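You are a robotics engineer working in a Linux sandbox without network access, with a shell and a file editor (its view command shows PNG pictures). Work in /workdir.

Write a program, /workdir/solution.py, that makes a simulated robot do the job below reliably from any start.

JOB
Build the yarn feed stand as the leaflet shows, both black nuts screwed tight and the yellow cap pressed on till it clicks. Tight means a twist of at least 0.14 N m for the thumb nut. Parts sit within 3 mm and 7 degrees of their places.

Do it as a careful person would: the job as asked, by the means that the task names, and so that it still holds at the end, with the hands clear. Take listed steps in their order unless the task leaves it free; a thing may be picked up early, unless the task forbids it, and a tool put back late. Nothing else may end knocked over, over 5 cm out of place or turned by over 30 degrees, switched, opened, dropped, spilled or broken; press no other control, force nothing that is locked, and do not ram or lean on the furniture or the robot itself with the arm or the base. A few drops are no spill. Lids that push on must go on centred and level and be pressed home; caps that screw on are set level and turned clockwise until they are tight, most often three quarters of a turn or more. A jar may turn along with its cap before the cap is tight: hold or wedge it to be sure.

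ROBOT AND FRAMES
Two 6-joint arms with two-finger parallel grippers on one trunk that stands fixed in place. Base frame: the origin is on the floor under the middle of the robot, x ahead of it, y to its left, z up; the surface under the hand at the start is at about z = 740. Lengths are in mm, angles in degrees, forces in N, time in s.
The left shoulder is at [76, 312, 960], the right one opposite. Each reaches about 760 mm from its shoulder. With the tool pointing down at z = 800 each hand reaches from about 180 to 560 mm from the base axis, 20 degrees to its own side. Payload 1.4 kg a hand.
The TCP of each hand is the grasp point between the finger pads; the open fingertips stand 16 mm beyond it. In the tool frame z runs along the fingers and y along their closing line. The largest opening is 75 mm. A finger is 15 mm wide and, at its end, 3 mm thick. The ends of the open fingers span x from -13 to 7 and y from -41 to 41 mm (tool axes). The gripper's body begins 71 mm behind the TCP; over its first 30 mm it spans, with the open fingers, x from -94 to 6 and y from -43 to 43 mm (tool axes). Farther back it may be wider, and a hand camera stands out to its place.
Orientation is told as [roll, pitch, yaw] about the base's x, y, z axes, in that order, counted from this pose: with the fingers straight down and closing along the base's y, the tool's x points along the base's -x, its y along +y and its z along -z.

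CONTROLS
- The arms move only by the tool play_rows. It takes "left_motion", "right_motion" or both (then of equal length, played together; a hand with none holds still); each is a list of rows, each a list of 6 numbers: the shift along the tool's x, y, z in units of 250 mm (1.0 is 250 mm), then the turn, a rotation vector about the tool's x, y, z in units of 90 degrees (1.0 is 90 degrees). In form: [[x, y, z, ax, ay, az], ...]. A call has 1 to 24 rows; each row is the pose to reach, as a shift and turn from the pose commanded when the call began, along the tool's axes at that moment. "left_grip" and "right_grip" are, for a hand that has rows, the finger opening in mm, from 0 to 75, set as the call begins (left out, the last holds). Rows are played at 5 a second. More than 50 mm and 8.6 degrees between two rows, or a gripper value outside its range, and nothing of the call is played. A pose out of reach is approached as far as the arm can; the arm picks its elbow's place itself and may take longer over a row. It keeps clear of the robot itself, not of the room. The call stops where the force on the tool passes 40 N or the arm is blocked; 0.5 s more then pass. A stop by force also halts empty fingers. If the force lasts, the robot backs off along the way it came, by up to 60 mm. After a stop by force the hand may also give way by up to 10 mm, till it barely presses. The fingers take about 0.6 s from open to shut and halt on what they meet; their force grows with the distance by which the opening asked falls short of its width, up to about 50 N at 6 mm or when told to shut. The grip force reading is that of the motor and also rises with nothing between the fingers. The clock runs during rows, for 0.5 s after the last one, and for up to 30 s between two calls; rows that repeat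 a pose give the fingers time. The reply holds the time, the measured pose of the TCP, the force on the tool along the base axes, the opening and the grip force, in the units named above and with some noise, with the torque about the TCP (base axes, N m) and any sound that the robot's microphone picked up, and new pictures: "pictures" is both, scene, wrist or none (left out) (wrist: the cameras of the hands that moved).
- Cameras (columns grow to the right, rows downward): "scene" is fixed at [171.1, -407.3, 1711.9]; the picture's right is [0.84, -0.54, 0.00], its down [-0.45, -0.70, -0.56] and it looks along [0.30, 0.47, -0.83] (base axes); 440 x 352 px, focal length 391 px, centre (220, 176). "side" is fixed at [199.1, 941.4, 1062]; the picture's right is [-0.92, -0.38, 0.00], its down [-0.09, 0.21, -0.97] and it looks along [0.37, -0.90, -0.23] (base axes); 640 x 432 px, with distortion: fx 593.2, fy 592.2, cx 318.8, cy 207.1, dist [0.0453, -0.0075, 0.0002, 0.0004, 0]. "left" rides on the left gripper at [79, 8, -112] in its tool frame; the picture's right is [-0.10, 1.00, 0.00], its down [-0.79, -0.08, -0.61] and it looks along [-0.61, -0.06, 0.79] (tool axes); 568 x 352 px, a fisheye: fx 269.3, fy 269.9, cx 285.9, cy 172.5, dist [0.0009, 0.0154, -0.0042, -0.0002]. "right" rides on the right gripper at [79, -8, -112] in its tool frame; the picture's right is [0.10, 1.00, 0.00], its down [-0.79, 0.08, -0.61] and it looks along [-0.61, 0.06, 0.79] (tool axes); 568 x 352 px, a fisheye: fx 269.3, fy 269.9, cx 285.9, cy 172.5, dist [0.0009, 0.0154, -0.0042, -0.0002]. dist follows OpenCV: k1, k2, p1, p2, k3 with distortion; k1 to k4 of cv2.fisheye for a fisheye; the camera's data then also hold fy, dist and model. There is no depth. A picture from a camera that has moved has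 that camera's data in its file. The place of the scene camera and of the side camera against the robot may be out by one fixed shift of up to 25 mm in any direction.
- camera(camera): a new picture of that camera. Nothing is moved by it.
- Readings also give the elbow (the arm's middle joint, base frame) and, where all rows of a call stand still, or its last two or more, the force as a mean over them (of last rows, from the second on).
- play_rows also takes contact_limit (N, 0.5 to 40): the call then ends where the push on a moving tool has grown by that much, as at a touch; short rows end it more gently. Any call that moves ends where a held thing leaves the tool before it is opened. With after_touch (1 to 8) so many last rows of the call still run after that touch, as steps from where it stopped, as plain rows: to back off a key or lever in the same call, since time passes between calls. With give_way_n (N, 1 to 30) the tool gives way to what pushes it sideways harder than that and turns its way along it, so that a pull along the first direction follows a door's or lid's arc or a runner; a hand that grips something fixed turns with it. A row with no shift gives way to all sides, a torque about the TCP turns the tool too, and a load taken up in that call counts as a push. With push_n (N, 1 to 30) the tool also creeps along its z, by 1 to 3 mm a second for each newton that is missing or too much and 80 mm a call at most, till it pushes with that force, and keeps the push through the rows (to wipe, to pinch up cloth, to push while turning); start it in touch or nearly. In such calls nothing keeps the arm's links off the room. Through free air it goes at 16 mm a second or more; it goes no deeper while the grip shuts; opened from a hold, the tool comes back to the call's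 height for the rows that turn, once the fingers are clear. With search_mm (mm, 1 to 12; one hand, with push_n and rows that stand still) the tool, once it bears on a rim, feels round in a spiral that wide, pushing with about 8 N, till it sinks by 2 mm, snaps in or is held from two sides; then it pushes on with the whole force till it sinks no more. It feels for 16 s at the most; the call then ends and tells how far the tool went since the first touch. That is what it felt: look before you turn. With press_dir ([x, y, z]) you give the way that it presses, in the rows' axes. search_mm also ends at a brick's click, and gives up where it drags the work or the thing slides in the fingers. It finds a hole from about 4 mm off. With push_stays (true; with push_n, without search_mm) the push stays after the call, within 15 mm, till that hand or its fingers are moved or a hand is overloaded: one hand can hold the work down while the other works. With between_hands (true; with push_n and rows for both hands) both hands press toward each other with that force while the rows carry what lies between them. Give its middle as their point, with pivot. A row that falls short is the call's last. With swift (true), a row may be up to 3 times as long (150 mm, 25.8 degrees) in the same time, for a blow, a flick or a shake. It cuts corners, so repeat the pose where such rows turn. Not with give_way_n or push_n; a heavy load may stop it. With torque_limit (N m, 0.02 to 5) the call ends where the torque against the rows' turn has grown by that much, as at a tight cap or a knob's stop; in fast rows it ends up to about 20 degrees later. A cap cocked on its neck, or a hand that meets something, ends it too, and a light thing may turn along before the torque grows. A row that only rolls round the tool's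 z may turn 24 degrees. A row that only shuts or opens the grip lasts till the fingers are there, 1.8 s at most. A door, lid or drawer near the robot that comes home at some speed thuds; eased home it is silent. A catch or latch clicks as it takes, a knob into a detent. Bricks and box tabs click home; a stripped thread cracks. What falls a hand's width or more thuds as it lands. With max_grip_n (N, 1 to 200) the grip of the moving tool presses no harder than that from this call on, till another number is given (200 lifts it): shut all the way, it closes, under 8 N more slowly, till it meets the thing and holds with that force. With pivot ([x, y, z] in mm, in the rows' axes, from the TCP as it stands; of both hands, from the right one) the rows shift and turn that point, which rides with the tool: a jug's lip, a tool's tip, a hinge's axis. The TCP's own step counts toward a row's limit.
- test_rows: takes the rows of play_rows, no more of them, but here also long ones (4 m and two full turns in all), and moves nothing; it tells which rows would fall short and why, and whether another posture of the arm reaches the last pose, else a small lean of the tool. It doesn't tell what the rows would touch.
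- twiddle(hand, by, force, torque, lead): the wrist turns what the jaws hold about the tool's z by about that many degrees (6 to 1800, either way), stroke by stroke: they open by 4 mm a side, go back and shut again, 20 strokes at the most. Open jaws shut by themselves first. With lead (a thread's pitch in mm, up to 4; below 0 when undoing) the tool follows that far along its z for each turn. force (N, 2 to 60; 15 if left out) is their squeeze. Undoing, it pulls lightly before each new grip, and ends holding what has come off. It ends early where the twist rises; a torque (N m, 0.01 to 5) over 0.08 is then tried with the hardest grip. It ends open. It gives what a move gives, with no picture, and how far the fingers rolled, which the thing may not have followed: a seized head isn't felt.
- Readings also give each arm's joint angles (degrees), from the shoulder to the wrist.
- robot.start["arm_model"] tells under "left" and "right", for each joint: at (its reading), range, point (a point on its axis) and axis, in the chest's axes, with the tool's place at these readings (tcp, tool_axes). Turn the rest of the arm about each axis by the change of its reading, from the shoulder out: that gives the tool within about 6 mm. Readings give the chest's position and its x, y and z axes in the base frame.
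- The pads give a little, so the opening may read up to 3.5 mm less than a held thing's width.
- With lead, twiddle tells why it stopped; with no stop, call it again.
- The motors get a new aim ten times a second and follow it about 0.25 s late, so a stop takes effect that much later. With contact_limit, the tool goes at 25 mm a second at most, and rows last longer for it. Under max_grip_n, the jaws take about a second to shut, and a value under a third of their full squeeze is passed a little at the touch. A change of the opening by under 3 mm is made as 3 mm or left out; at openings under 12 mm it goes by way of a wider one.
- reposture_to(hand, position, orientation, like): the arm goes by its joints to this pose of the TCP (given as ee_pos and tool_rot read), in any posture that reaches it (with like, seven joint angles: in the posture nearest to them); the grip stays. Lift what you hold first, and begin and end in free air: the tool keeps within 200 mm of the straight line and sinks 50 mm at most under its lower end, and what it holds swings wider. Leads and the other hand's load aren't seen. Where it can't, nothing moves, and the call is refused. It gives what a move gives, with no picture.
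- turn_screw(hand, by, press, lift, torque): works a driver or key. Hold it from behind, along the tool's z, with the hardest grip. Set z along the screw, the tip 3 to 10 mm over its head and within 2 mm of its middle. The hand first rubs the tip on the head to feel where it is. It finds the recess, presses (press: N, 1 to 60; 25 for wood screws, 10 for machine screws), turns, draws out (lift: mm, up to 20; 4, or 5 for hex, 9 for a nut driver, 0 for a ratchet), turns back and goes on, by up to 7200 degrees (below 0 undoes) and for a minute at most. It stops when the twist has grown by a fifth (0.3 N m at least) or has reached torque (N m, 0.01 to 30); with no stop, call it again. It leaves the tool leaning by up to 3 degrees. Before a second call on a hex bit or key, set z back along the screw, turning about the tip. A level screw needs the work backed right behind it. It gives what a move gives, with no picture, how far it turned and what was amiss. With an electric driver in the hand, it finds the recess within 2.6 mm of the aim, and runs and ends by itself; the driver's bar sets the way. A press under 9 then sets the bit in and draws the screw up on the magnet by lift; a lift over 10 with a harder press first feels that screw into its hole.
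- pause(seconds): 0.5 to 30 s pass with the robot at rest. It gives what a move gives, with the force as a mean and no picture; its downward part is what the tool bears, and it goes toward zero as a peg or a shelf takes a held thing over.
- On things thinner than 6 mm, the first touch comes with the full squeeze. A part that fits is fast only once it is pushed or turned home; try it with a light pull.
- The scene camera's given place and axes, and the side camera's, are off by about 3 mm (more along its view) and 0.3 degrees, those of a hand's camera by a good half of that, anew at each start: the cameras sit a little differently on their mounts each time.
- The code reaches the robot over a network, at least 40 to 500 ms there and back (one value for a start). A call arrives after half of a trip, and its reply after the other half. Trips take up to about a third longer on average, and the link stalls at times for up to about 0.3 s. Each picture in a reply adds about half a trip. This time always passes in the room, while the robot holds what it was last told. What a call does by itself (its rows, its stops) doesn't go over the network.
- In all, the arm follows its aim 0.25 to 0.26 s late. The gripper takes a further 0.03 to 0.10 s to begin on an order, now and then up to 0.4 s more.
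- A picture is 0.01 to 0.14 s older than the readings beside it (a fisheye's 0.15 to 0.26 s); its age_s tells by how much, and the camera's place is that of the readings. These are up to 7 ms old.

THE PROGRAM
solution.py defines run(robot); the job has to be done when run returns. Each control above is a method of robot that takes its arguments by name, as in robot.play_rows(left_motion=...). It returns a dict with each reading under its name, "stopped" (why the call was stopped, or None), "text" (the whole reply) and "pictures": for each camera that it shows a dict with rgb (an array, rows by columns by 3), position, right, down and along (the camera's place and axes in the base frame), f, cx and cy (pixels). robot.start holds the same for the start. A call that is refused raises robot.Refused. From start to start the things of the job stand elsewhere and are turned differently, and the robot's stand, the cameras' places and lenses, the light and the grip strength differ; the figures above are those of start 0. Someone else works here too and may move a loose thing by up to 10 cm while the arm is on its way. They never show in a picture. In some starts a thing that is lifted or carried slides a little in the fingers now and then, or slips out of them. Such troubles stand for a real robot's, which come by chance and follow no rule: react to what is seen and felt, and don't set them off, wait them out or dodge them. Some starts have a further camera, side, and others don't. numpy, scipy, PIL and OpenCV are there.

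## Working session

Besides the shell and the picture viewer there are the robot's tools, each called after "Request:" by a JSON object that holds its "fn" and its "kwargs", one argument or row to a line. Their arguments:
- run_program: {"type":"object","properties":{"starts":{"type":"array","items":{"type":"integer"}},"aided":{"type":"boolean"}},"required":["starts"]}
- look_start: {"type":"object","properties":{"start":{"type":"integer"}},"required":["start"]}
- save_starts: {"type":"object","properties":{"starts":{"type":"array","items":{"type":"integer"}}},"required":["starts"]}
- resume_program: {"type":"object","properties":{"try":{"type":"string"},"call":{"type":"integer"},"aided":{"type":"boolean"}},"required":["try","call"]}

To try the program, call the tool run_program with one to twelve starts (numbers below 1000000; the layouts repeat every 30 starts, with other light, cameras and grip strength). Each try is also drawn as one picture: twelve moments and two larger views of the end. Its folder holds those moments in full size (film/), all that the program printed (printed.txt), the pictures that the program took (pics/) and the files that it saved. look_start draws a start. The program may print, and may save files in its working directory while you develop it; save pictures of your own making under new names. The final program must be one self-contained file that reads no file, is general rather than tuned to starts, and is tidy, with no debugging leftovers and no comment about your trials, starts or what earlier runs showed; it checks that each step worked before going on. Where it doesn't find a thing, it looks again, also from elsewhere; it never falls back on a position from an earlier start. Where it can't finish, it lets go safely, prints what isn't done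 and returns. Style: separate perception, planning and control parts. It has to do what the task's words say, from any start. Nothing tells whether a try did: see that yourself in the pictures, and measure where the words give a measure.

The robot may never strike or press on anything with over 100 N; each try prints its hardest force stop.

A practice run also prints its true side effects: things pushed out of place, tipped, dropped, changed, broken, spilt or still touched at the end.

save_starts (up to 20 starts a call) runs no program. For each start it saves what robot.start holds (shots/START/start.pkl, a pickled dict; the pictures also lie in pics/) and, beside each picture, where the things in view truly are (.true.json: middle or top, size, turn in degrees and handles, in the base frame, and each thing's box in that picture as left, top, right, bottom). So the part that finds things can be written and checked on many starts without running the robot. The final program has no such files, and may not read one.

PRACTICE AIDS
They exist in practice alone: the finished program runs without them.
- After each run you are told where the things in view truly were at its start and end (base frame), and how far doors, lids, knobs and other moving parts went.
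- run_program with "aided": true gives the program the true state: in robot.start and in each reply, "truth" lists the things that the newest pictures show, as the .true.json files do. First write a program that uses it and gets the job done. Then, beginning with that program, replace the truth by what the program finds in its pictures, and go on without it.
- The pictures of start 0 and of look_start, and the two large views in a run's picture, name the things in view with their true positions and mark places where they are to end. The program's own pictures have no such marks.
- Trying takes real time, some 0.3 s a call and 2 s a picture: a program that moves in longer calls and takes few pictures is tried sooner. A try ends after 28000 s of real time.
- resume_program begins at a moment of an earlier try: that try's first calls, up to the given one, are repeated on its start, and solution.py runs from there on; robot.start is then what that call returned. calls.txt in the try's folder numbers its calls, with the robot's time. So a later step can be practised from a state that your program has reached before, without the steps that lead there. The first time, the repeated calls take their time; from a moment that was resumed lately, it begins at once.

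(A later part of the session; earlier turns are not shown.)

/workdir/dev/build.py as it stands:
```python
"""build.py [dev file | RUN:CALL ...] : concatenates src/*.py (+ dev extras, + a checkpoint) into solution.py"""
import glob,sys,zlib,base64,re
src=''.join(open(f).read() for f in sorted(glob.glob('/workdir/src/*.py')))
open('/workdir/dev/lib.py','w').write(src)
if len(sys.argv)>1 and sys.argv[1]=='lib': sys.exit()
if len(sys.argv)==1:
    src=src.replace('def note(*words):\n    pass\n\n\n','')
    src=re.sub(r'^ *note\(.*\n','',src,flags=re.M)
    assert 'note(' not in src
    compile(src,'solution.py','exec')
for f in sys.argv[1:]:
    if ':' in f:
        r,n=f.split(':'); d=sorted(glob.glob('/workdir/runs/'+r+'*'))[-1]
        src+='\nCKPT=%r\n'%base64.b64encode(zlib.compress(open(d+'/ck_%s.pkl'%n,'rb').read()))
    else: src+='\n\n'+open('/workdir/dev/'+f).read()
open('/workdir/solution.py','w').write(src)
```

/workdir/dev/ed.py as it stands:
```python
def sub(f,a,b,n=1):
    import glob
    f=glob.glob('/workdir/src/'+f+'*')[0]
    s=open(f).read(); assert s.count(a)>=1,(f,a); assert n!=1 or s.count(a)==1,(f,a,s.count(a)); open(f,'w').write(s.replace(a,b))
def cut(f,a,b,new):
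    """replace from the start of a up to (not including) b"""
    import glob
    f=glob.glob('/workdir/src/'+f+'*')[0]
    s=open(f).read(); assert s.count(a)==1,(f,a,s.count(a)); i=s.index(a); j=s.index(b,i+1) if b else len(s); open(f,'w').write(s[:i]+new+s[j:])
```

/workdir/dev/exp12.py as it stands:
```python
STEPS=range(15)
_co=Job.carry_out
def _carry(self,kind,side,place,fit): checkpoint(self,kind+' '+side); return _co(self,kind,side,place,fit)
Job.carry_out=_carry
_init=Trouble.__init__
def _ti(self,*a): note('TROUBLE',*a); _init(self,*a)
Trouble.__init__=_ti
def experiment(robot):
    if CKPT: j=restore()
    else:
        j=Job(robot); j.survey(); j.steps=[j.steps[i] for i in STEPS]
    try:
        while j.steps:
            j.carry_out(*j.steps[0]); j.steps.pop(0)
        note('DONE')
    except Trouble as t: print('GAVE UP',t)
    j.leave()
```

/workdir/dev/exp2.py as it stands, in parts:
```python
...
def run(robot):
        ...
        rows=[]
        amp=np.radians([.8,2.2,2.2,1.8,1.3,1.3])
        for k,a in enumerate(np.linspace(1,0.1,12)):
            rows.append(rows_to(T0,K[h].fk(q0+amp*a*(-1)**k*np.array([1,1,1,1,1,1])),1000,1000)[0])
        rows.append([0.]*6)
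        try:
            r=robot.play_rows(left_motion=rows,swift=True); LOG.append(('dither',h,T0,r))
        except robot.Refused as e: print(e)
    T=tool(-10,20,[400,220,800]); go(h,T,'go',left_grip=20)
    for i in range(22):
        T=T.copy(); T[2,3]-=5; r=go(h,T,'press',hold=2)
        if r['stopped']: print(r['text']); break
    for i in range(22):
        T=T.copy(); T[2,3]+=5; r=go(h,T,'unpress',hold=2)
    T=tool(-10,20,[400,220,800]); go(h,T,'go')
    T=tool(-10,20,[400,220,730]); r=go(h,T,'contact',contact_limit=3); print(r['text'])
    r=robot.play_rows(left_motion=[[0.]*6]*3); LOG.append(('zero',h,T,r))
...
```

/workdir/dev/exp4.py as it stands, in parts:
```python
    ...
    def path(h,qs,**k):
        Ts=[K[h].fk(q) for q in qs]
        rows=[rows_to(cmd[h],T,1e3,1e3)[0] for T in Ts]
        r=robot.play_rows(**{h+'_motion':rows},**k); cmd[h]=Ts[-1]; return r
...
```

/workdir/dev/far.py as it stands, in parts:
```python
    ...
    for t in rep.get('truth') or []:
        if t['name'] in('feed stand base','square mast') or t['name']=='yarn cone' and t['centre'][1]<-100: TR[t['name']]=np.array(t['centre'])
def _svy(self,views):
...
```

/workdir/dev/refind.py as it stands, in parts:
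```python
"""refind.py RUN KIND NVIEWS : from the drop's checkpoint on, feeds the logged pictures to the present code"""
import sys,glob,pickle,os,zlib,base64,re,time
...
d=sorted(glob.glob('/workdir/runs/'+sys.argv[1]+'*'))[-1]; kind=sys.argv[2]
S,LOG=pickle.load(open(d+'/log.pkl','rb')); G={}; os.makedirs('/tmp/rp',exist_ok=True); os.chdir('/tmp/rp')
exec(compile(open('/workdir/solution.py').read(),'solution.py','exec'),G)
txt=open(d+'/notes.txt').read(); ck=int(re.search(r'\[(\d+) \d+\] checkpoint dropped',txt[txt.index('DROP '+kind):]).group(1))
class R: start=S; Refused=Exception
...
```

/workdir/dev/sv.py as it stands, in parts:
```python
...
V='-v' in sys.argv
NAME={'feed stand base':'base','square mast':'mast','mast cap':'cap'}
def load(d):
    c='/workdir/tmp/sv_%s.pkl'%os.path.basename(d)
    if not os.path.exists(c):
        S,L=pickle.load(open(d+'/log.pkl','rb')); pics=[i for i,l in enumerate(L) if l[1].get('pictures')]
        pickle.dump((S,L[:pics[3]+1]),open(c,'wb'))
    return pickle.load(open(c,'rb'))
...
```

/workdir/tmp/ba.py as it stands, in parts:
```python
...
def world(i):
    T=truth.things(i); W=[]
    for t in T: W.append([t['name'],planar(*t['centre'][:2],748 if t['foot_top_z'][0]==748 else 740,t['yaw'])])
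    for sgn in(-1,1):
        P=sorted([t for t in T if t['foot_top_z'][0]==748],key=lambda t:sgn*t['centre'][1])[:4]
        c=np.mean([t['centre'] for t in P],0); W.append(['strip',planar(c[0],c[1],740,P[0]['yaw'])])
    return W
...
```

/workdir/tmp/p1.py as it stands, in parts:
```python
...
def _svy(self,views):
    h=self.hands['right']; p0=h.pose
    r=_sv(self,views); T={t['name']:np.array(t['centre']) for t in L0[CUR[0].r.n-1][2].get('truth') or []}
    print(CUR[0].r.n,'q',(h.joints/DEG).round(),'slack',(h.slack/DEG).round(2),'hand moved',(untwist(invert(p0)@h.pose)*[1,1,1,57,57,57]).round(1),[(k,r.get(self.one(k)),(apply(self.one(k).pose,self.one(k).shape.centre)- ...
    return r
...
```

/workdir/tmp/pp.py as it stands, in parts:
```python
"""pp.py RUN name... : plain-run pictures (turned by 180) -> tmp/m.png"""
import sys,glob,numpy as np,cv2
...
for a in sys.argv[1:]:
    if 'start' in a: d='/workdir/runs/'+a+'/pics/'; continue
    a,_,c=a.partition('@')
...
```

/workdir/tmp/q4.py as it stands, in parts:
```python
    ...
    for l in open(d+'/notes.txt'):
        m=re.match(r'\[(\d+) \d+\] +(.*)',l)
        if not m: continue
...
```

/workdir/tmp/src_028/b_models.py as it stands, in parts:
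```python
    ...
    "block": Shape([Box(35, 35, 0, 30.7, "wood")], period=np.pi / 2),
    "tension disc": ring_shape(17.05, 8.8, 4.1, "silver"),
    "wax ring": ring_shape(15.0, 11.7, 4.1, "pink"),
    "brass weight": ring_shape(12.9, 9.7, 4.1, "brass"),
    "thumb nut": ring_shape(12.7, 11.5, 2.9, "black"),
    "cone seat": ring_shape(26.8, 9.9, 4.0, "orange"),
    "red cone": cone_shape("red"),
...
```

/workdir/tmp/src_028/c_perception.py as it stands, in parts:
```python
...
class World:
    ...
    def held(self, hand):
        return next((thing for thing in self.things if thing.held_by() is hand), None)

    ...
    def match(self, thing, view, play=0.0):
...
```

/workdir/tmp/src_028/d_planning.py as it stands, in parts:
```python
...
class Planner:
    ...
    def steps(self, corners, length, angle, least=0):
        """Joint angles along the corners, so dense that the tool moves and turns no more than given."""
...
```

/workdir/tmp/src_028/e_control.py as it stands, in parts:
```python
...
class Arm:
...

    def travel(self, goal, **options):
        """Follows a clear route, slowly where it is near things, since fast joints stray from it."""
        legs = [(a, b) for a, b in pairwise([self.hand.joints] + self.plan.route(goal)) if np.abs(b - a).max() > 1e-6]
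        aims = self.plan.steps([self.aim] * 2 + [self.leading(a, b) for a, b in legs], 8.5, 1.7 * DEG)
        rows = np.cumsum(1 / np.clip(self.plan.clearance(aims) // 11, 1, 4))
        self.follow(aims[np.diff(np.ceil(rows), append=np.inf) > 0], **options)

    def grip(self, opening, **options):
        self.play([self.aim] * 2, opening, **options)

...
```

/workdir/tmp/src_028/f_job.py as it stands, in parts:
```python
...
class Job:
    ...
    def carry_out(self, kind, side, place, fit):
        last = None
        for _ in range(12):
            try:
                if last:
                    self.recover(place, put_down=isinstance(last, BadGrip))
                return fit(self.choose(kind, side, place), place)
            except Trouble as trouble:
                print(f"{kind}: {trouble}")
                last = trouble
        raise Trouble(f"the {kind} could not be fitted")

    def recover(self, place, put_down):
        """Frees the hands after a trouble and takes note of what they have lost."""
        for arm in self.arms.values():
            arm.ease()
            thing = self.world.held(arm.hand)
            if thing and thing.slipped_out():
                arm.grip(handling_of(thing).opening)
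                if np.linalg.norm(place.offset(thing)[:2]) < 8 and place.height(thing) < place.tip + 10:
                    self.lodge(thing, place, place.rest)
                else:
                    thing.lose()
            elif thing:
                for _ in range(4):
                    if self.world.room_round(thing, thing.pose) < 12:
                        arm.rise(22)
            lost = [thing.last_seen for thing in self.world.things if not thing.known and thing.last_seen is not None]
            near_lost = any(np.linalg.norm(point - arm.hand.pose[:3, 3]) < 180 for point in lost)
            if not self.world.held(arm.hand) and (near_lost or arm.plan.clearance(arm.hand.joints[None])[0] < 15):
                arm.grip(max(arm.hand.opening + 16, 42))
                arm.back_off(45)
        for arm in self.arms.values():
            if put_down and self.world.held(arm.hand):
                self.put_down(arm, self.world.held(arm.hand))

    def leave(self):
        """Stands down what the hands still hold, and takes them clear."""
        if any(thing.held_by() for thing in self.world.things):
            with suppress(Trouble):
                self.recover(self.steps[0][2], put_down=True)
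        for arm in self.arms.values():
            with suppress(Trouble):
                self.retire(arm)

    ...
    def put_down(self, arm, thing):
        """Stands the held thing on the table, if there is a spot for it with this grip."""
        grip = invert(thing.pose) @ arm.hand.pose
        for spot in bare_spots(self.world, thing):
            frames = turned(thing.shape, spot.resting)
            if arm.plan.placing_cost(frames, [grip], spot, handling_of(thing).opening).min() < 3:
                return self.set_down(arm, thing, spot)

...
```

```bash
cd /workdir; python3 - <<'EOF'
import sys; sys.path.insert(0,'dev')
from ed import *
sub('e','''    def travel(self, goal, **options):
        """Follows a clear route, slowly where it is near things, since fast joints stray from it."""
''','''    def travel(self, goal, opening=None):
        """Sets the fingers and follows a clear route, slowly where it is near things, since fast joints stray."""
        if opening is not None and abs(opening - self.hand.opening) > 3:
            self.grip(opening)
''')
sub('e','''np.diff(np.ceil(rows), append=np.inf) > 0], **options)''','''np.diff(np.ceil(rows), append=np.inf) > 0])''')
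EOF
grep -n "travel(" src/*.py | cut -c1-160
cat > dev/knock.py <<'EOF'
"""knock.py RUNPREFIX... : things that moved while another kind was being worked on, or during travel"""
import sys,glob,pickle,re,numpy as np
NAME={'yarn cone':'cone','square mast':'mast','mast cap':'cap'}
for d in sorted(f for p in sys.argv[1:] for f in glob.glob('/workdir/runs/'+p+'*')):
    try: S,L=pickle.load(open(d+'/log.pkl','rb'))
    except Exception: continue
    notes=[(int(m[1]),m[2]) for l in open(d+'/notes.txt') if (m:=re.match(r'\[(\d+) \d+\] +(.*)',l))]
    state={}; out=[]
    for i,(n,k,r) in enumerate(L,1):
        step=[w for c,w in notes if c<i and w.startswith('checkpoint')]; step=step[-1][11:] if step else ''
        last=[w for c,w in notes if c<i and not w.startswith(('shifted','FOUND','LOST'))]; last=last[-1].split()[0] if last else ''
        for t in r.get('truth') or []:
            if 'centre' not in t: continue
            c=np.array(t['centre']); nm=NAME.get(t['name'],t['name']); old=state.setdefault(nm,[])
            dd=[np.linalg.norm(c-o[0]) for o in old]; two=nm in('cone','tension disc','wax ring','brass weight','thumb nut','cone seat')
            if not old or (two and len(old)<2 and dd[0]>30): old.append([c,t.get('tilt',0),i]); continue
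            j=int(np.argmin(dd)); o=old[j]
            mine=(nm in step and not(nm=='cone' and 'seat' in step))
            early=mine and last in('plan','take','checkpoint','taker','search','verify')
            if (dd[j]>(3.5 if early else 2.5) or abs(t.get('tilt',0)-o[1])>3) and (not mine or early) and i-o[2]<3 and not(early and last=='take' and ('left_grip' in k or 'right_grip' in k or not k.get('pictures') and dd[j]>12)):
                out.append('%d[%s/%s] %s %.0fmm t%d'%(i,step[:8],last[:5],nm,dd[j],t.get('tilt',0)))
            o[:]=c,t.get('tilt',0),i
    print(d.split('/')[-1].replace('_start',' '),'; '.join(out)[:600])
EOF
python3 dev/knock.py 024 025
```

```text
src/e_control.py:89:    def travel(self, goal, opening=None):
src/f_job.py:95:                arm.travel(arm.plan.home())
src/f_job.py:104:                arm.travel(arm.reach(tool), opening=0)
src/f_job.py:155:        arm.travel(arm.plan.viewpoint(target, **wishes), opening=0)
src/f_job.py:245:        arm.travel(goal - run_ins * arm.run_in(goal), opening=handling.opening)
src/f_job.py:314:        arm.travel(goal - arm.run_in(goal))
src/f_job.py:457:            arm.travel(goal - 2.5 * arm.run_in(goal), opening=handling.opening)
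src/f_job.py:533:        giver.travel(self.holding(giver, bar, frame))
src/f_job.py:534:        taker.travel(taker.reach(bar.pose @ grip @ shift(z=-55)), opening=60)
024 122 74[wax ring/plan] tension disc 91mm t0; 74[wax ring/plan] tension disc 91mm t0; 75[wax ring/plan] tension disc 91mm t0; 75[wax ring/plan] tension disc 91mm t0; 76[wax ring/plan] tension disc 91mm t0; 76[wax ring/plan] tension disc 91mm t0; 77[wax ring/plan] tension disc 91mm t0; 77[wax ring/plan] tension disc 91mm t0; 78[wax ring/plan] tension disc 91mm t0; 78[wax ring/plan] tension disc 91mm t0; 79[wax ring/take] tension disc 91mm t0; 79[wax ring/take] tension disc 91mm t0; 80[wax ring/take] tension disc 91mm t0; 80[wax ring/take] tension disc 91mm t0; 81[wax ring/take] tension disc 91mm t0; 
024 126 76[wax ring/plan] tension disc 90mm t0; 76[wax ring/plan] tension disc 90mm t0; 77[wax ring/plan] tension disc 90mm t0; 77[wax ring/plan] tension disc 90mm t0; 78[wax ring/plan] tension disc 90mm t0; 78[wax ring/plan] tension disc 90mm t0; 79[wax ring/plan] tension disc 90mm t0; 79[wax ring/plan] tension disc 90mm t0; 80[wax ring/plan] tension disc 90mm t0; 80[wax ring/plan] tension disc 90mm t0; 81[wax ring/take] tension disc 90mm t0; 81[wax ring/take] tension disc 90mm t0; 82[wax ring/take] tension disc 90mm t0; 82[wax ring/take] tension disc 90mm t0; 83[wax ring/take] tension disc 90mm t0; 
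024 129 60[wax ring/plan] tension disc 90mm t0; 60[wax ring/plan] tension disc 90mm t0; 61[wax ring/plan] tension disc 90mm t0; 61[wax ring/plan] tension disc 90mm t0; 62[wax ring/plan] tension disc 90mm t0; 62[wax ring/plan] tension disc 90mm t0; 63[wax ring/plan] tension disc 90mm t0; 63[wax ring/plan] tension disc 90mm t0; 64[wax ring/plan] tension disc 90mm t0; 64[wax ring/plan] tension disc 90mm t0; 65[wax ring/take] tension disc 90mm t0; 65[wax ring/take] tension disc 90mm t0; 66[wax ring/take] tension disc 90mm t0; 66[wax ring/take] tension disc 90mm t0; 67[wax ring/take] tension disc 90mm t0; 
024 130 57[wax ring/plan] tension disc 90mm t0; 57[wax ring/plan] tension disc 90mm t0; 58[wax ring/plan] tension disc 90mm t0; 58[wax ring/plan] tension disc 90mm t0; 59[wax ring/plan] tension disc 90mm t0; 59[wax ring/plan] tension disc 90mm t0; 60[wax ring/plan] tension disc 90mm t0; 60[wax ring/plan] tension disc 90mm t0; 61[wax ring/plan] tension disc 90mm t0; 61[wax ring/plan] tension disc 90mm t0; 62[wax ring/take] tension disc 90mm t0; 62[wax ring/take] tension disc 90mm t0; 63[wax ring/take] tension disc 90mm t0; 63[wax ring/take] tension disc 90mm t0; 64[wax ring/take] tension disc 90mm t0; 
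024 137 55[wax ring/plan] tension disc 90mm t0; 55[wax ring/plan] tension disc 90mm t0; 56[wax ring/plan] tension disc 90mm t0; 56[wax ring/plan] tension disc 90mm t0; 57[wax ring/plan] tension disc 90mm t0; 57[wax ring/plan] tension disc 90mm t0; 58[wax ring/plan] tension disc 90mm t0; 58[wax ring/plan] tension disc 90mm t0; 59[wax ring/plan] tension disc 90mm t0; 59[wax ring/plan] tension disc 90mm t0; 60[wax ring/take] tension disc 90mm t0; 60[wax ring/take] tension disc 90mm t0; 61[wax ring/take] tension disc 90mm t0; 61[wax ring/take] tension disc 90mm t0; 62[wax ring/take] tension disc 90mm t0; 
024 140 57[wax ring/plan] tension disc 90mm t0; 57[wax ring/plan] tension disc 90mm t0; 58[wax ring/plan] tension disc 90mm t0; 58[wax ring/plan] tension disc 90mm t0; 59[wax ring/plan] tension disc 90mm t0; 59[wax ring/plan] tension disc 90mm t0; 60[wax ring/plan] tension disc 90mm t0; 60[wax ring/plan] tension disc 90mm t0; 61[wax ring/plan] tension disc 90mm t0; 61[wax ring/plan] tension disc 90mm t0; 62[wax ring/take] tension disc 90mm t0; 62[wax ring/take] tension disc 90mm t0; 63[wax ring/take] tension disc 90mm t0; 63[wax ring/take] tension disc 90mm t0; 64[wax ring/take] tension disc 90mm t0; 
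024 141 62[wax ring/plan] tension disc 89mm t0; 62[wax ring/plan] tension disc 89mm t0; 63[wax ring/plan] tension disc 89mm t0; 63[wax ring/plan] tension disc 89mm t0; 64[wax ring/plan] tension disc 89mm t0; 64[wax ring/plan] tension disc 89mm t0; 65[wax ring/plan] tension disc 89mm t0; 65[wax ring/plan] tension disc 89mm t0; 66[wax ring/plan] tension disc 89mm t0; 66[wax ring/plan] tension disc 89mm t0; 67[wax ring/take] tension disc 89mm t0; 67[wax ring/take] tension disc 89mm t0; 68[wax ring/take] tension disc 89mm t0; 68[wax ring/take] tension disc 89mm t0; 69[wax ring/take] tension disc 89mm t0; 
024 143 58[wax ring/plan] tension disc 90mm t0; 58[wax ring/plan] tension disc 90mm t0; 59[wax ring/plan] tension disc 90mm t0; 59[wax ring/plan] tension disc 90mm t0; 60[wax ring/plan] tension disc 90mm t0; 60[wax ring/plan] tension disc 90mm t0; 61[wax ring/plan] tension disc 90mm t0; 61[wax ring/plan] tension disc 90mm t0; 62[wax ring/plan] tension disc 90mm t0; 62[wax ring/plan] tension disc 90mm t0; 63[wax ring/take] tension disc 90mm t0; 63[wax ring/take] tension disc 90mm t0; 64[wax ring/take] tension disc 90mm t0; 64[wax ring/take] tension disc 90mm t0; 65[wax ring/take] tension disc 90mm t0; 
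024 152 66[wax ring/plan] tension disc 90mm t0; 66[wax ring/plan] tension disc 90mm t0; 67[wax ring/plan] tension disc 90mm t0; 67[wax ring/plan] tension disc 90mm t0; 68[wax ring/plan] tension disc 90mm t0; 68[wax ring/plan] tension disc 90mm t0; 69[wax ring/plan] tension disc 90mm t0; 69[wax ring/plan] tension disc 90mm t0; 70[wax ring/plan] tension disc 90mm t0; 70[wax ring/plan] tension disc 90mm t0; 71[wax ring/take] tension disc 90mm t0; 71[wax ring/take] tension disc 90mm t0; 72[wax ring/take] tension disc 90mm t0; 72[wax ring/take] tension disc 90mm t0; 73[wax ring/take] tension disc 90mm t0; 
024 167 55[wax ring/plan] tension disc 90mm t0; 55[wax ring/plan] tension disc 90mm t0; 56[wax ring/plan] tension disc 90mm t0; 56[wax ring/plan] tension disc 90mm t0; 57[wax ring/plan] tension disc 90mm t0; 57[wax ring/plan] tension disc 90mm t0; 58[wax ring/plan] tension disc 90mm t0; 58[wax ring/plan] tension disc 90mm t0; 59[wax ring/plan] tension disc 90mm t0; 59[wax ring/plan] tension disc 90mm t0; 60[wax ring/take] tension disc 90mm t0; 60[wax ring/take] tension disc 90mm t0; 61[wax ring/take] tension disc 90mm t0; 61[wax ring/take] tension disc 90mm t0; 62[wax ring/take] tension disc 90mm t0; 
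024 170 57[wax ring/verif] tension disc 89mm t0; 57[wax ring/verif] tension disc 89mm t0; 58[wax ring/verif] tension disc 89mm t0; 58[wax ring/verif] tension disc 89mm t0; 59[wax ring/verif] tension disc 89mm t0; 59[wax ring/verif] tension disc 89mm t0; 60[wax ring/plan] tension disc 89mm t0; 60[wax ring/plan] tension disc 89mm t0; 61[wax ring/plan] tension disc 89mm t0; 61[wax ring/plan] tension disc 89mm t0; 62[wax ring/plan] tension disc 89mm t0; 62[wax ring/plan] tension disc 89mm t0; 63[wax ring/plan] tension disc 89mm t0; 63[wax ring/plan] tension disc 89mm t0; 64[wax ring/plan] tension disc 89m
024 171 62[wax ring/plan] tension disc 90mm t0; 62[wax ring/plan] tension disc 90mm t0; 63[wax ring/plan] tension disc 90mm t0; 63[wax ring/plan] tension disc 90mm t0; 64[wax ring/plan] tension disc 90mm t0; 64[wax ring/plan] tension disc 90mm t0; 65[wax ring/plan] tension disc 90mm t0; 65[wax ring/plan] tension disc 90mm t0; 66[wax ring/plan] tension disc 90mm t0; 66[wax ring/plan] tension disc 90mm t0; 67[wax ring/take] tension disc 90mm t0; 67[wax ring/take] tension disc 90mm t0; 68[wax ring/take] tension disc 90mm t0; 68[wax ring/take] tension disc 90mm t0; 69[wax ring/take] tension disc 90mm t0; 
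025 180 127[wax ring/plan] tension disc 90mm t0; 127[wax ring/plan] tension disc 90mm t0; 128[wax ring/plan] tension disc 90mm t0; 128[wax ring/plan] tension disc 90mm t0; 129[wax ring/plan] tension disc 90mm t0; 129[wax ring/plan] tension disc 90mm t0; 130[wax ring/plan] tension disc 90mm t0; 130[wax ring/plan] tension disc 90mm t0; 131[wax ring/plan] tension disc 90mm t0; 131[wax ring/plan] tension disc 90mm t0; 132[wax ring/take] tension disc 90mm t0; 132[wax ring/take] tension disc 90mm t0; 133[wax ring/take] tension disc 90mm t0; 133[wax ring/take] tension disc 90mm t0; 134[wax ring/take] tension
025 182 65[wax ring/plan] tension disc 91mm t0; 65[wax ring/plan] tension disc 91mm t0; 66[wax ring/plan] tension disc 91mm t0; 66[wax ring/plan] tension disc 91mm t0; 67[wax ring/plan] tension disc 91mm t0; 67[wax ring/plan] tension disc 91mm t0; 68[wax ring/plan] tension disc 91mm t0; 68[wax ring/plan] tension disc 91mm t0; 69[wax ring/plan] tension disc 91mm t0; 69[wax ring/plan] tension disc 91mm t0; 70[wax ring/take] tension disc 91mm t0; 70[wax ring/take] tension disc 91mm t0; 71[wax ring/take] tension disc 91mm t0; 71[wax ring/take] tension disc 91mm t0; 72[wax ring/take] tension disc 91mm t0; 
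025 184 59[wax ring/plan] tension disc 90mm t0; 59[wax ring/plan] tension disc 90mm t0; 60[wax ring/plan] tension disc 90mm t0; 60[wax ring/plan] tension disc 90mm t0; 61[wax ring/plan] tension disc 90mm t0; 61[wax ring/plan] tension disc 90mm t0; 62[wax ring/plan] tension disc 90mm t0; 62[wax ring/plan] tension disc 90mm t0; 63[wax ring/plan] tension disc 90mm t0; 63[wax ring/plan] tension disc 90mm t0; 64[wax ring/take] tension disc 90mm t0; 64[wax ring/take] tension disc 90mm t0; 65[wax ring/take] tension disc 90mm t0; 65[wax ring/take] tension disc 90mm t0; 66[wax ring/take] tension disc 90mm t0; 
025 186 59[wax ring/plan] tension disc 90mm t0; 59[wax ring/plan] tension disc 90mm t0; 60[wax ring/plan] tension disc 90mm t0; 60[wax ring/plan] tension disc 90mm t0; 61[wax ring/plan] tension disc 90mm t0; 61[wax ring/plan] tension disc 90mm t0; 62[wax ring/plan] tension disc 90mm t0; 62[wax ring/plan] tension disc 90mm t0; 63[wax ring/plan] tension disc 90mm t0; 63[wax ring/plan] tension disc 90mm t0; 64[wax ring/take] tension disc 90mm t0; 64[wax ring/take] tension disc 90mm t0; 65[wax ring/take] tension disc 90mm t0; 65[wax ring/take] tension disc 90mm t0; 66[wax ring/take] tension disc 90mm t0; 
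025 189 58[wax ring/plan] tension disc 91mm t0; 58[wax ring/plan] tension disc 91mm t0; 59[wax ring/plan] tension disc 91mm t0; 59[wax ring/plan] tension disc 91mm t0; 60[wax ring/plan] tension disc 91mm t0; 60[wax ring/plan] tension disc 91mm t0; 61[wax ring/plan] tension disc 91mm t0; 61[wax ring/plan] tension disc 91mm t0; 62[wax ring/plan] tension disc 91mm t0; 62[wax ring/plan] tension disc 91mm t0; 63[wax ring/take] tension disc 91mm t0; 63[wax ring/take] tension disc 91mm t0; 64[wax ring/take] tension disc 91mm t0; 64[wax ring/take] tension disc 91mm t0; 65[wax ring/take] tension disc 91mm t0; 
025 191 61[wax ring/plan] tension disc 90mm t0; 61[wax ring/plan] tension disc 90mm t0; 62[wax ring/plan] tension disc 90mm t0; 62[wax ring/plan] tension disc 90mm t0; 63[wax ring/plan] tension disc 90mm t0; 63[wax ring/plan] tension disc 90mm t0; 64[wax ring/plan] tension disc 90mm t0; 64[wax ring/plan] tension disc 90mm t0; 65[wax ring/plan] tension disc 90mm t0; 65[wax ring/plan] tension disc 90mm t0; 66[wax ring/take] tension disc 90mm t0; 66[wax ring/take] tension disc 90mm t0; 67[wax ring/take] tension disc 90mm t0; 67[wax ring/take] tension disc 90mm t0; 68[wax ring/take] tension disc 90mm t0; 
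025 193 36[tension /plan] tension disc 269mm t0; 36[tension /plan] tension disc 269mm t0; 37[tension /plan] tension disc 269mm t0; 37[tension /plan] tension disc 269mm t0; 38[tension /plan] tension disc 269mm t0; 38[tension /plan] tension disc 269mm t0; 39[tension /plan] tension disc 269mm t0; 39[tension /plan] tension disc 269mm t0; 40[tension /plan] tension disc 269mm t0; 40[tension /plan] tension disc 269mm t0; 43[tension /take] tension disc 268mm t0; 43[tension /take] tension disc 268mm t0; 58[wax ring/plan] tension disc 90mm t0; 58[wax ring/plan] tension disc 90mm t0; 59[wax ring/plan] tension di
025 197 56[wax ring/plan] tension disc 91mm t0; 56[wax ring/plan] tension disc 91mm t0; 57[wax ring/plan] tension disc 91mm t0; 57[wax ring/plan] tension disc 91mm t0; 58[wax ring/plan] tension disc 91mm t0; 58[wax ring/plan] tension disc 91mm t0; 59[wax ring/plan] tension disc 91mm t0; 59[wax ring/plan] tension disc 91mm t0; 60[wax ring/plan] tension disc 91mm t0; 60[wax ring/plan] tension disc 91mm t0; 61[wax ring/take] tension disc 91mm t0; 61[wax ring/take] tension disc 91mm t0; 62[wax ring/take] tension disc 91mm t0; 62[wax ring/take] tension disc 91mm t0; 63[wax ring/take] tension disc 91mm t0; 
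025 201 50[tension /shut] brass weight 3mm t0; 64[wax ring/plan] tension disc 90mm t0; 64[wax ring/plan] tension disc 90mm t0; 65[wax ring/plan] tension disc 90mm t0; 65[wax ring/plan] tension disc 90mm t0; 66[wax ring/plan] tension disc 90mm t0; 66[wax ring/plan] tension disc 90mm t0; 67[wax ring/plan] tension disc 90mm t0; 67[wax ring/plan] tension disc 90mm t0; 68[wax ring/plan] tension disc 90mm t0; 68[wax ring/plan] tension disc 90mm t0; 69[wax ring/plan] tension disc 90mm t0; 69[wax ring/plan] tension disc 90mm t0; 70[wax ring/take] tension disc 90mm t0; 70[wax ring/take] tension disc 90mm t0; 7
025 203 57[wax ring/plan] tension disc 90mm t0; 57[wax ring/plan] tension disc 90mm t0; 58[wax ring/plan] tension disc 90mm t0; 58[wax ring/plan] tension disc 90mm t0; 59[wax ring/plan] tension disc 90mm t0; 59[wax ring/plan] tension disc 90mm t0; 60[wax ring/plan] tension disc 90mm t0; 60[wax ring/plan] tension disc 90mm t0; 61[wax ring/plan] tension disc 90mm t0; 61[wax ring/plan] tension disc 90mm t0; 62[wax ring/take] tension disc 90mm t0; 62[wax ring/take] tension disc 90mm t0; 63[wax ring/take] tension disc 90mm t0; 63[wax ring/take] tension disc 90mm t0; 64[wax ring/take] tension disc 90mm t0; 
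025 205 63[wax ring/plan] tension disc 90mm t0; 63[wax ring/plan] tension disc 90mm t0; 64[wax ring/plan] tension disc 90mm t0; 64[wax ring/plan] tension disc 90mm t0; 65[wax ring/plan] tension disc 90mm t0; 65[wax ring/plan] tension disc 90mm t0; 66[wax ring/plan] tension disc 90mm t0; 66[wax ring/plan] tension disc 90mm t0; 67[wax ring/plan] tension disc 90mm t0; 67[wax ring/plan] tension disc 90mm t0; 68[wax ring/take] tension disc 90mm t0; 68[wax ring/take] tension disc 90mm t0; 69[wax ring/take] tension disc 90mm t0; 69[wax ring/take] tension disc 90mm t0; 70[wax ring/take] tension disc 90mm t0; 
025 208 55[wax ring/plan] tension disc 91mm t0; 55[wax ring/plan] tension disc 91mm t0; 56[wax ring/plan] tension disc 91mm t0; 56[wax ring/plan] tension disc 91mm t0; 57[wax ring/plan] tension disc 91mm t0; 57[wax ring/plan] tension disc 91mm t0; 58[wax ring/plan] tension disc 91mm t0; 58[wax ring/plan] tension disc 91mm t0; 59[wax ring/plan] tension disc 91mm t0; 59[wax ring/plan] tension disc 91mm t0; 60[wax ring/take] tension disc 91mm t0; 60[wax ring/take] tension disc 91mm t0; 61[wax ring/take] tension disc 91mm t0; 61[wax ring/take] tension disc 91mm t0; 62[wax ring/take] tension disc 91mm t0; 
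```

```bash
cd /workdir; cat > dev/knock.py <<'EOF'
"""knock.py RUNPREFIX... : things that moved while another kind was being worked on, or before they were gripped"""
import sys,glob,pickle,re,numpy as np
NAME={'yarn cone':'cone','square mast':'mast','mast cap':'cap','feed stand base':'base'}
for d in sorted(f for p in sys.argv[1:] for f in glob.glob('/workdir/runs/'+p+'*')):
    try: S,L=pickle.load(open(d+'/log.pkl','rb'))
    except Exception: continue
    notes=[(int(m[1]),m[2]) for l in open(d+'/notes.txt') if (m:=re.match(r'\[(\d+) \d+\] +(.*)',l))]
    prev=[]; out=[]
    for i,(n,k,r) in enumerate(L,1):
        step=[w for c,w in notes if c<i and w.startswith('checkpoint')]; step=step[-1][11:] if step else ''
        plan=[w for c,w in notes if c<i and w.startswith('plan')]; step+=' '+(plan[-1] if plan and 'mast' in plan[-1] and 'red' in step else '')
        last=[w for c,w in notes if c<i and not w.startswith(('shifted','FOUND','LOST'))]; last=last[-1].split()[0] if last else ''
        now=[(NAME.get(t['name'],t['name']),np.array(t['centre']),t.get('tilt',0)) for t in r.get('truth') or [] if 'centre' in t]
        for nm,c,tilt in now:
            old=[(np.linalg.norm(c-c0),t0) for n0,c0,t0 in prev if n0==nm]
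            if not old or min(old)[0]>60: continue
            dist,t0=min(old); mine=nm in step and not(nm=='cone' and 'seat' in step)
            early=mine and last in('plan','take','checkpoint','taker','search','verify') and not any(k.get(s+'_grip')==0 for s in('left','right'))
            if (dist>2.5 or abs(tilt-t0)>3) and (not mine or early): out.append('%d[%s/%s] %s %.0f t%d'%(i,step[:5],last[:4],nm[:5],dist,tilt))
        if now: prev=now
    if out: print(d.split('/')[-1].replace('_start',' '),'; '.join(out)[:330])
EOF
python3 dev/knock.py 024 025
```

```text
024 122 565[cap h/chec] cap 4 t3; 566[cap h/land] guide 4 t1; 577[cap h/pres] guide 4 t0
024 126 632[guide/chec] guide 18 t2; 657[cap h/chec] cap 9 t1; 658[cap h/land] guide 4 t2; 660[cap h/rub] guide 4 t0; 663[cap h/land] guide 3 t1; 673[cap h/pres] guide 4 t0
024 129 582[guide/chec] guide 6 t2; 599[guide/teno] mast 3 t1; 600[guide/rub] mast 3 t1; 629[cap h/chec] cap 4 t3; 630[cap h/land] guide 3 t2; 632[cap h/rub] mast 3 t0; 632[cap h/rub] guide 5 t0; 635[cap h/land] guide 3 t1; 637[cap h/rub] mast 3 t0; 637[cap h/rub] guide 4 t0; 640[cap h/held] guide 5 t2; 643[cap h/rub] mast 3 t0; 643[cap
024 130 564[guide/teno] mast 4 t1; 566[guide/teno] mast 3 t2; 592[cap h/chec] cap 5 t2; 593[cap h/land] guide 3 t1; 604[cap h/pres] guide 4 t0
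024 137 589[cap h/chec] cap 5 t3; 592[cap h/rub] guide 4 t0; 594[cap h/held] mast 3 t2; 594[cap h/held] guide 5 t2; 596[cap h/rub] guide 3 t1
024 140 569[guide/chec] guide 7 t3; 576[guide/chec] mast 3 t2; 579[cap r/plan] mast 3 t0; 579[cap r/plan] guide 6 t0; 593[cap h/chec] guide 3 t1; 593[cap h/chec] cap 4 t3; 594[cap h/land] guide 3 t0
024 141 461[cone /plan] cone  8 t0; 553[mast /plan] mast 10 t7; 554[mast /plan] mast 13 t14; 632[guide/chec] guide 4 t1; 678[cap h/chec] cap 9 t2
024 143 558[guide/chec] guide 7 t0; 563[guide/held] mast 3 t2; 600[cap h/chec] cap 8 t3
024 152 558[cap h/chec] guide 4 t2; 558[cap h/chec] cap 6 t4; 561[cap h/rub] mast 3 t0; 561[cap h/rub] guide 5 t0; 563[cap h/held] guide 4 t2; 566[cap h/rub] mast 3 t0; 566[cap h/rub] guide 6 t0; 569[cap h/held] guide 4 t2; 575[cap h/held] guide 4 t1; 577[cap h/rub] mast 3 t1; 577[cap h/rub] guide 5 t1; 589[cap h/pres] mast 3 t0; 589[ca
024 167 539[guide/chec] guide 20 t4; 566[cap h/chec] mast 3 t2; 566[cap h/chec] guide 4 t2; 566[cap h/chec] cap 7 t4; 569[cap h/rub] mast 3 t0; 569[cap h/rub] guide 6 t0; 571[cap h/held] mast 3 t2; 571[cap h/held] guide 4 t2; 574[cap h/rub] mast 3 t0; 574[cap h/rub] guide 6 t0; 577[cap h/held] guide 4 t2; 580[cap h/rub] mast 3 t0; 580[c
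024 170 537[guide/chec] guide 10 t2; 569[cap h/chec] mast 3 t2; 569[cap h/chec] guide 4 t2; 569[cap h/chec] cap 5 t3; 570[cap h/land] mast 3 t0; 570[cap h/land] guide 4 t0
024 171 530[guide/chec] guide 3 t0; 564[cap h/chec] guide 4 t2; 564[cap h/chec] cap 6 t3; 566[cap h/rub] guide 4 t1
025 180 200[brass/take] thumb 3 t0; 614[guide/chec] guide 10 t1; 644[cap h/chec] guide 4 t2; 644[cap h/chec] cap 6 t3; 645[cap h/ente] guide 4 t0
025 182 575[guide/chec] guide 12 t1; 609[cap h/chec] guide 4 t1; 609[cap h/chec] cap 4 t2; 620[cap h/pres] guide 5 t0
025 184 669[guide/ente] mast 3 t1; 743[guide/chec] guide 12 t2; 773[cap h/chec] mast 3 t2; 773[cap h/chec] guide 5 t2; 773[cap h/chec] cap 3 t3; 776[cap h/ente] mast 3 t0; 776[cap h/ente] guide 6 t0; 778[cap h/held] mast 3 t2; 778[cap h/held] guide 6 t2; 781[cap h/ente] mast 3 t0; 781[cap h/ente] guide 6 t0; 784[cap h/held] mast 3 t2; 7
025 186 593[guide/chec] guide 10 t1; 622[cap h/chec] cap 10 t2; 625[cap h/ente] mast 3 t0; 625[cap h/ente] guide 5 t0; 628[cap h/ente] guide 3 t1; 630[cap h/ente] guide 3 t0; 642[cap h/pres] guide 4 t0
025 189 109[brass/take] thumb 5 t0; 606[guide/chec] guide 9 t2; 639[cap h/chec] guide 4 t1; 639[cap h/chec] cap 3 t3; 642[cap h/ente] mast 3 t0; 642[cap h/ente] guide 5 t0; 644[cap h/held] guide 4 t2; 647[cap h/ente] mast 3 t0; 647[cap h/ente] guide 6 t0; 650[cap h/held] mast 3 t2; 650[cap h/held] guide 6 t2; 653[cap h/ente] mast 3 t0; 
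025 191 552[guide/chec] guide 11 t1; 585[cap h/chec] guide 3 t1; 585[cap h/chec] cap 5 t2; 596[cap h/pres] mast 3 t0; 596[cap h/pres] guide 4 t0
025 193 528[guide/chec] guide 11 t3; 553[cap h/chec] guide 4 t2; 553[cap h/chec] cap 3 t3; 554[cap h/ente] guide 4 t0; 560[cap h/pres] guide 3 t1
025 197 556[guide/chec] guide 10 t2; 585[cap h/chec] guide 4 t2; 585[cap h/chec] cap 5 t3; 588[cap h/ente] mast 3 t0; 588[cap h/ente] guide 6 t0; 590[cap h/held] mast 3 t2; 590[cap h/held] guide 6 t2; 593[cap h/ente] mast 3 t0; 593[cap h/ente] guide 6 t0; 596[cap h/held] mast 3 t2; 596[cap h/held] guide 5 t2; 599[cap h/ente] mast 3 t0; 
025 201 50[tensi/shut] brass 3 t0; 73[wax r/shut] thumb 3 t0; 559[guide/chec] guide 11 t1; 561[guide/teno] mast 3 t1; 597[cap h/chec] mast 3 t2; 597[cap h/chec] guide 5 t2; 597[cap h/chec] cap 4 t3; 598[cap h/ente] mast 4 t1; 598[cap h/ente] guide 7 t1
025 203 568[guide/chec] guide 10 t2; 593[cap h/chec] guide 3 t1; 593[cap h/chec] cap 3 t3; 595[cap h/ente] guide 3 t1; 605[cap h/pres] guide 4 t0
025 205 609[guide/chec] guide 11 t1; 636[cap h/chec] guide 3 t1; 636[cap h/chec] cap 10 t3; 639[cap h/ente] mast 3 t0; 639[cap h/ente] guide 5 t0; 641[cap h/held] guide 5 t2; 642[cap h/ente] guide 4 t1; 653[cap h/pres] mast 3 t0; 653[cap h/pres] guide 6 t0
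025 208 556[cap h/chec] guide 3 t1; 556[cap h/chec] cap 9 t2; 567[cap h/pres] guide 4 t0
```

```bash
cd /workdir; for f in $(grep -l "left the tool" runs/0*/notes.txt | grep -v "runs/02[67]"); do awk -v f=$f '/ plan /{n++; k=$5" "$6} /STOPPED.*(left the tool|held thing)/{printf "%s lift#%d %s; ", f, n, k}' $f; done | sed 's/runs\///g; s/_start/ /g; s/\/notes.txt//g'; echo; grep -c "DONE" runs/02[0-5]*/notes.txt | cut -d_ -f1 | sort | uniq -c | tr '\n' ' '; grep -h "left the tool" runs/*/printed.txt | cut -d: -f1 | sort | uniq -c
```

```text
018 30 lift#1 thumb nut; 018 30 lift#2 thumb nut; 018 31 lift#2 thumb nut; 018 32 lift#2 thumb nut; 018 33 lift#1 thumb nut; 018 34 lift#1 thumb nut; 018 35 lift#1 thumb nut; 018 36 lift#2 thumb nut; 018 37 lift#2 thumb nut; 018 38 lift#2 thumb nut; 018 39 lift#1 thumb nut; 018 39 lift#2 thumb nut; 018 40 lift#1 thumb nut; 018 41 lift#1 thumb nut; 018 41 lift#2 thumb nut; 021 49 lift#9 cone seat; 022 64 lift#6 brass weight; 022 65 lift#10 cone seat; 022 65 lift#10 cone seat; 023 68 lift#11 red cone; 023 71 lift#5 brass weight; 023 85 lift#5 brass weight; 023 93 lift#5 brass weight; 025 186 lift#13 blue cone; 025 201 lift#14 guide bar; 
      1 runs/020      12 runs/021      12 runs/022      12 runs/023      12 runs/024      12 runs/025       1    [call 281 stopped
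      1    [call 292 stopped
      1    [call 65 stopped
      1 <run_path>.Trouble
      1 [65] red cone the right arm was stopped
      1 blue cone
      5 brass weight
      2 cone seat
      2 guide bar
      1 red cone
```

```bash
cd /workdir; python3 - <<'EOF'
import sys; sys.path.insert(0,'dev')
from ed import *
sub('f','''self.recover(place, put_down=isinstance(last, BadGrip))''','''self.recover(place, keep=None if isinstance(last, BadGrip) else kind)''')
sub('f','''    def recover(self, place, put_down):
        """Frees the hands after a trouble and takes note of what they have lost."""
''','''    def recover(self, place, keep=None):
        """After a trouble, frees the hands, notes what they have lost, and puts down all but the kind to keep."""
''')
sub('f','''            if put_down and self.world.held(arm.hand):
                self.put_down(arm, self.world.held(arm.hand))
''','''            if (thing := self.world.held(arm.hand)) and thing.kind != keep:
                self.put_down(arm, thing)
''')
sub('f','''self.recover(self.steps[0][2], put_down=True)''','''self.recover(self.steps[0][2])''')
EOF
python3 dev/build.py lib; timeout 500 python3 dev/mock.py 12 17 21 2>&1 | tail; python3 dev/build.py harness.py exp12.py
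```

```text
(no output)
```

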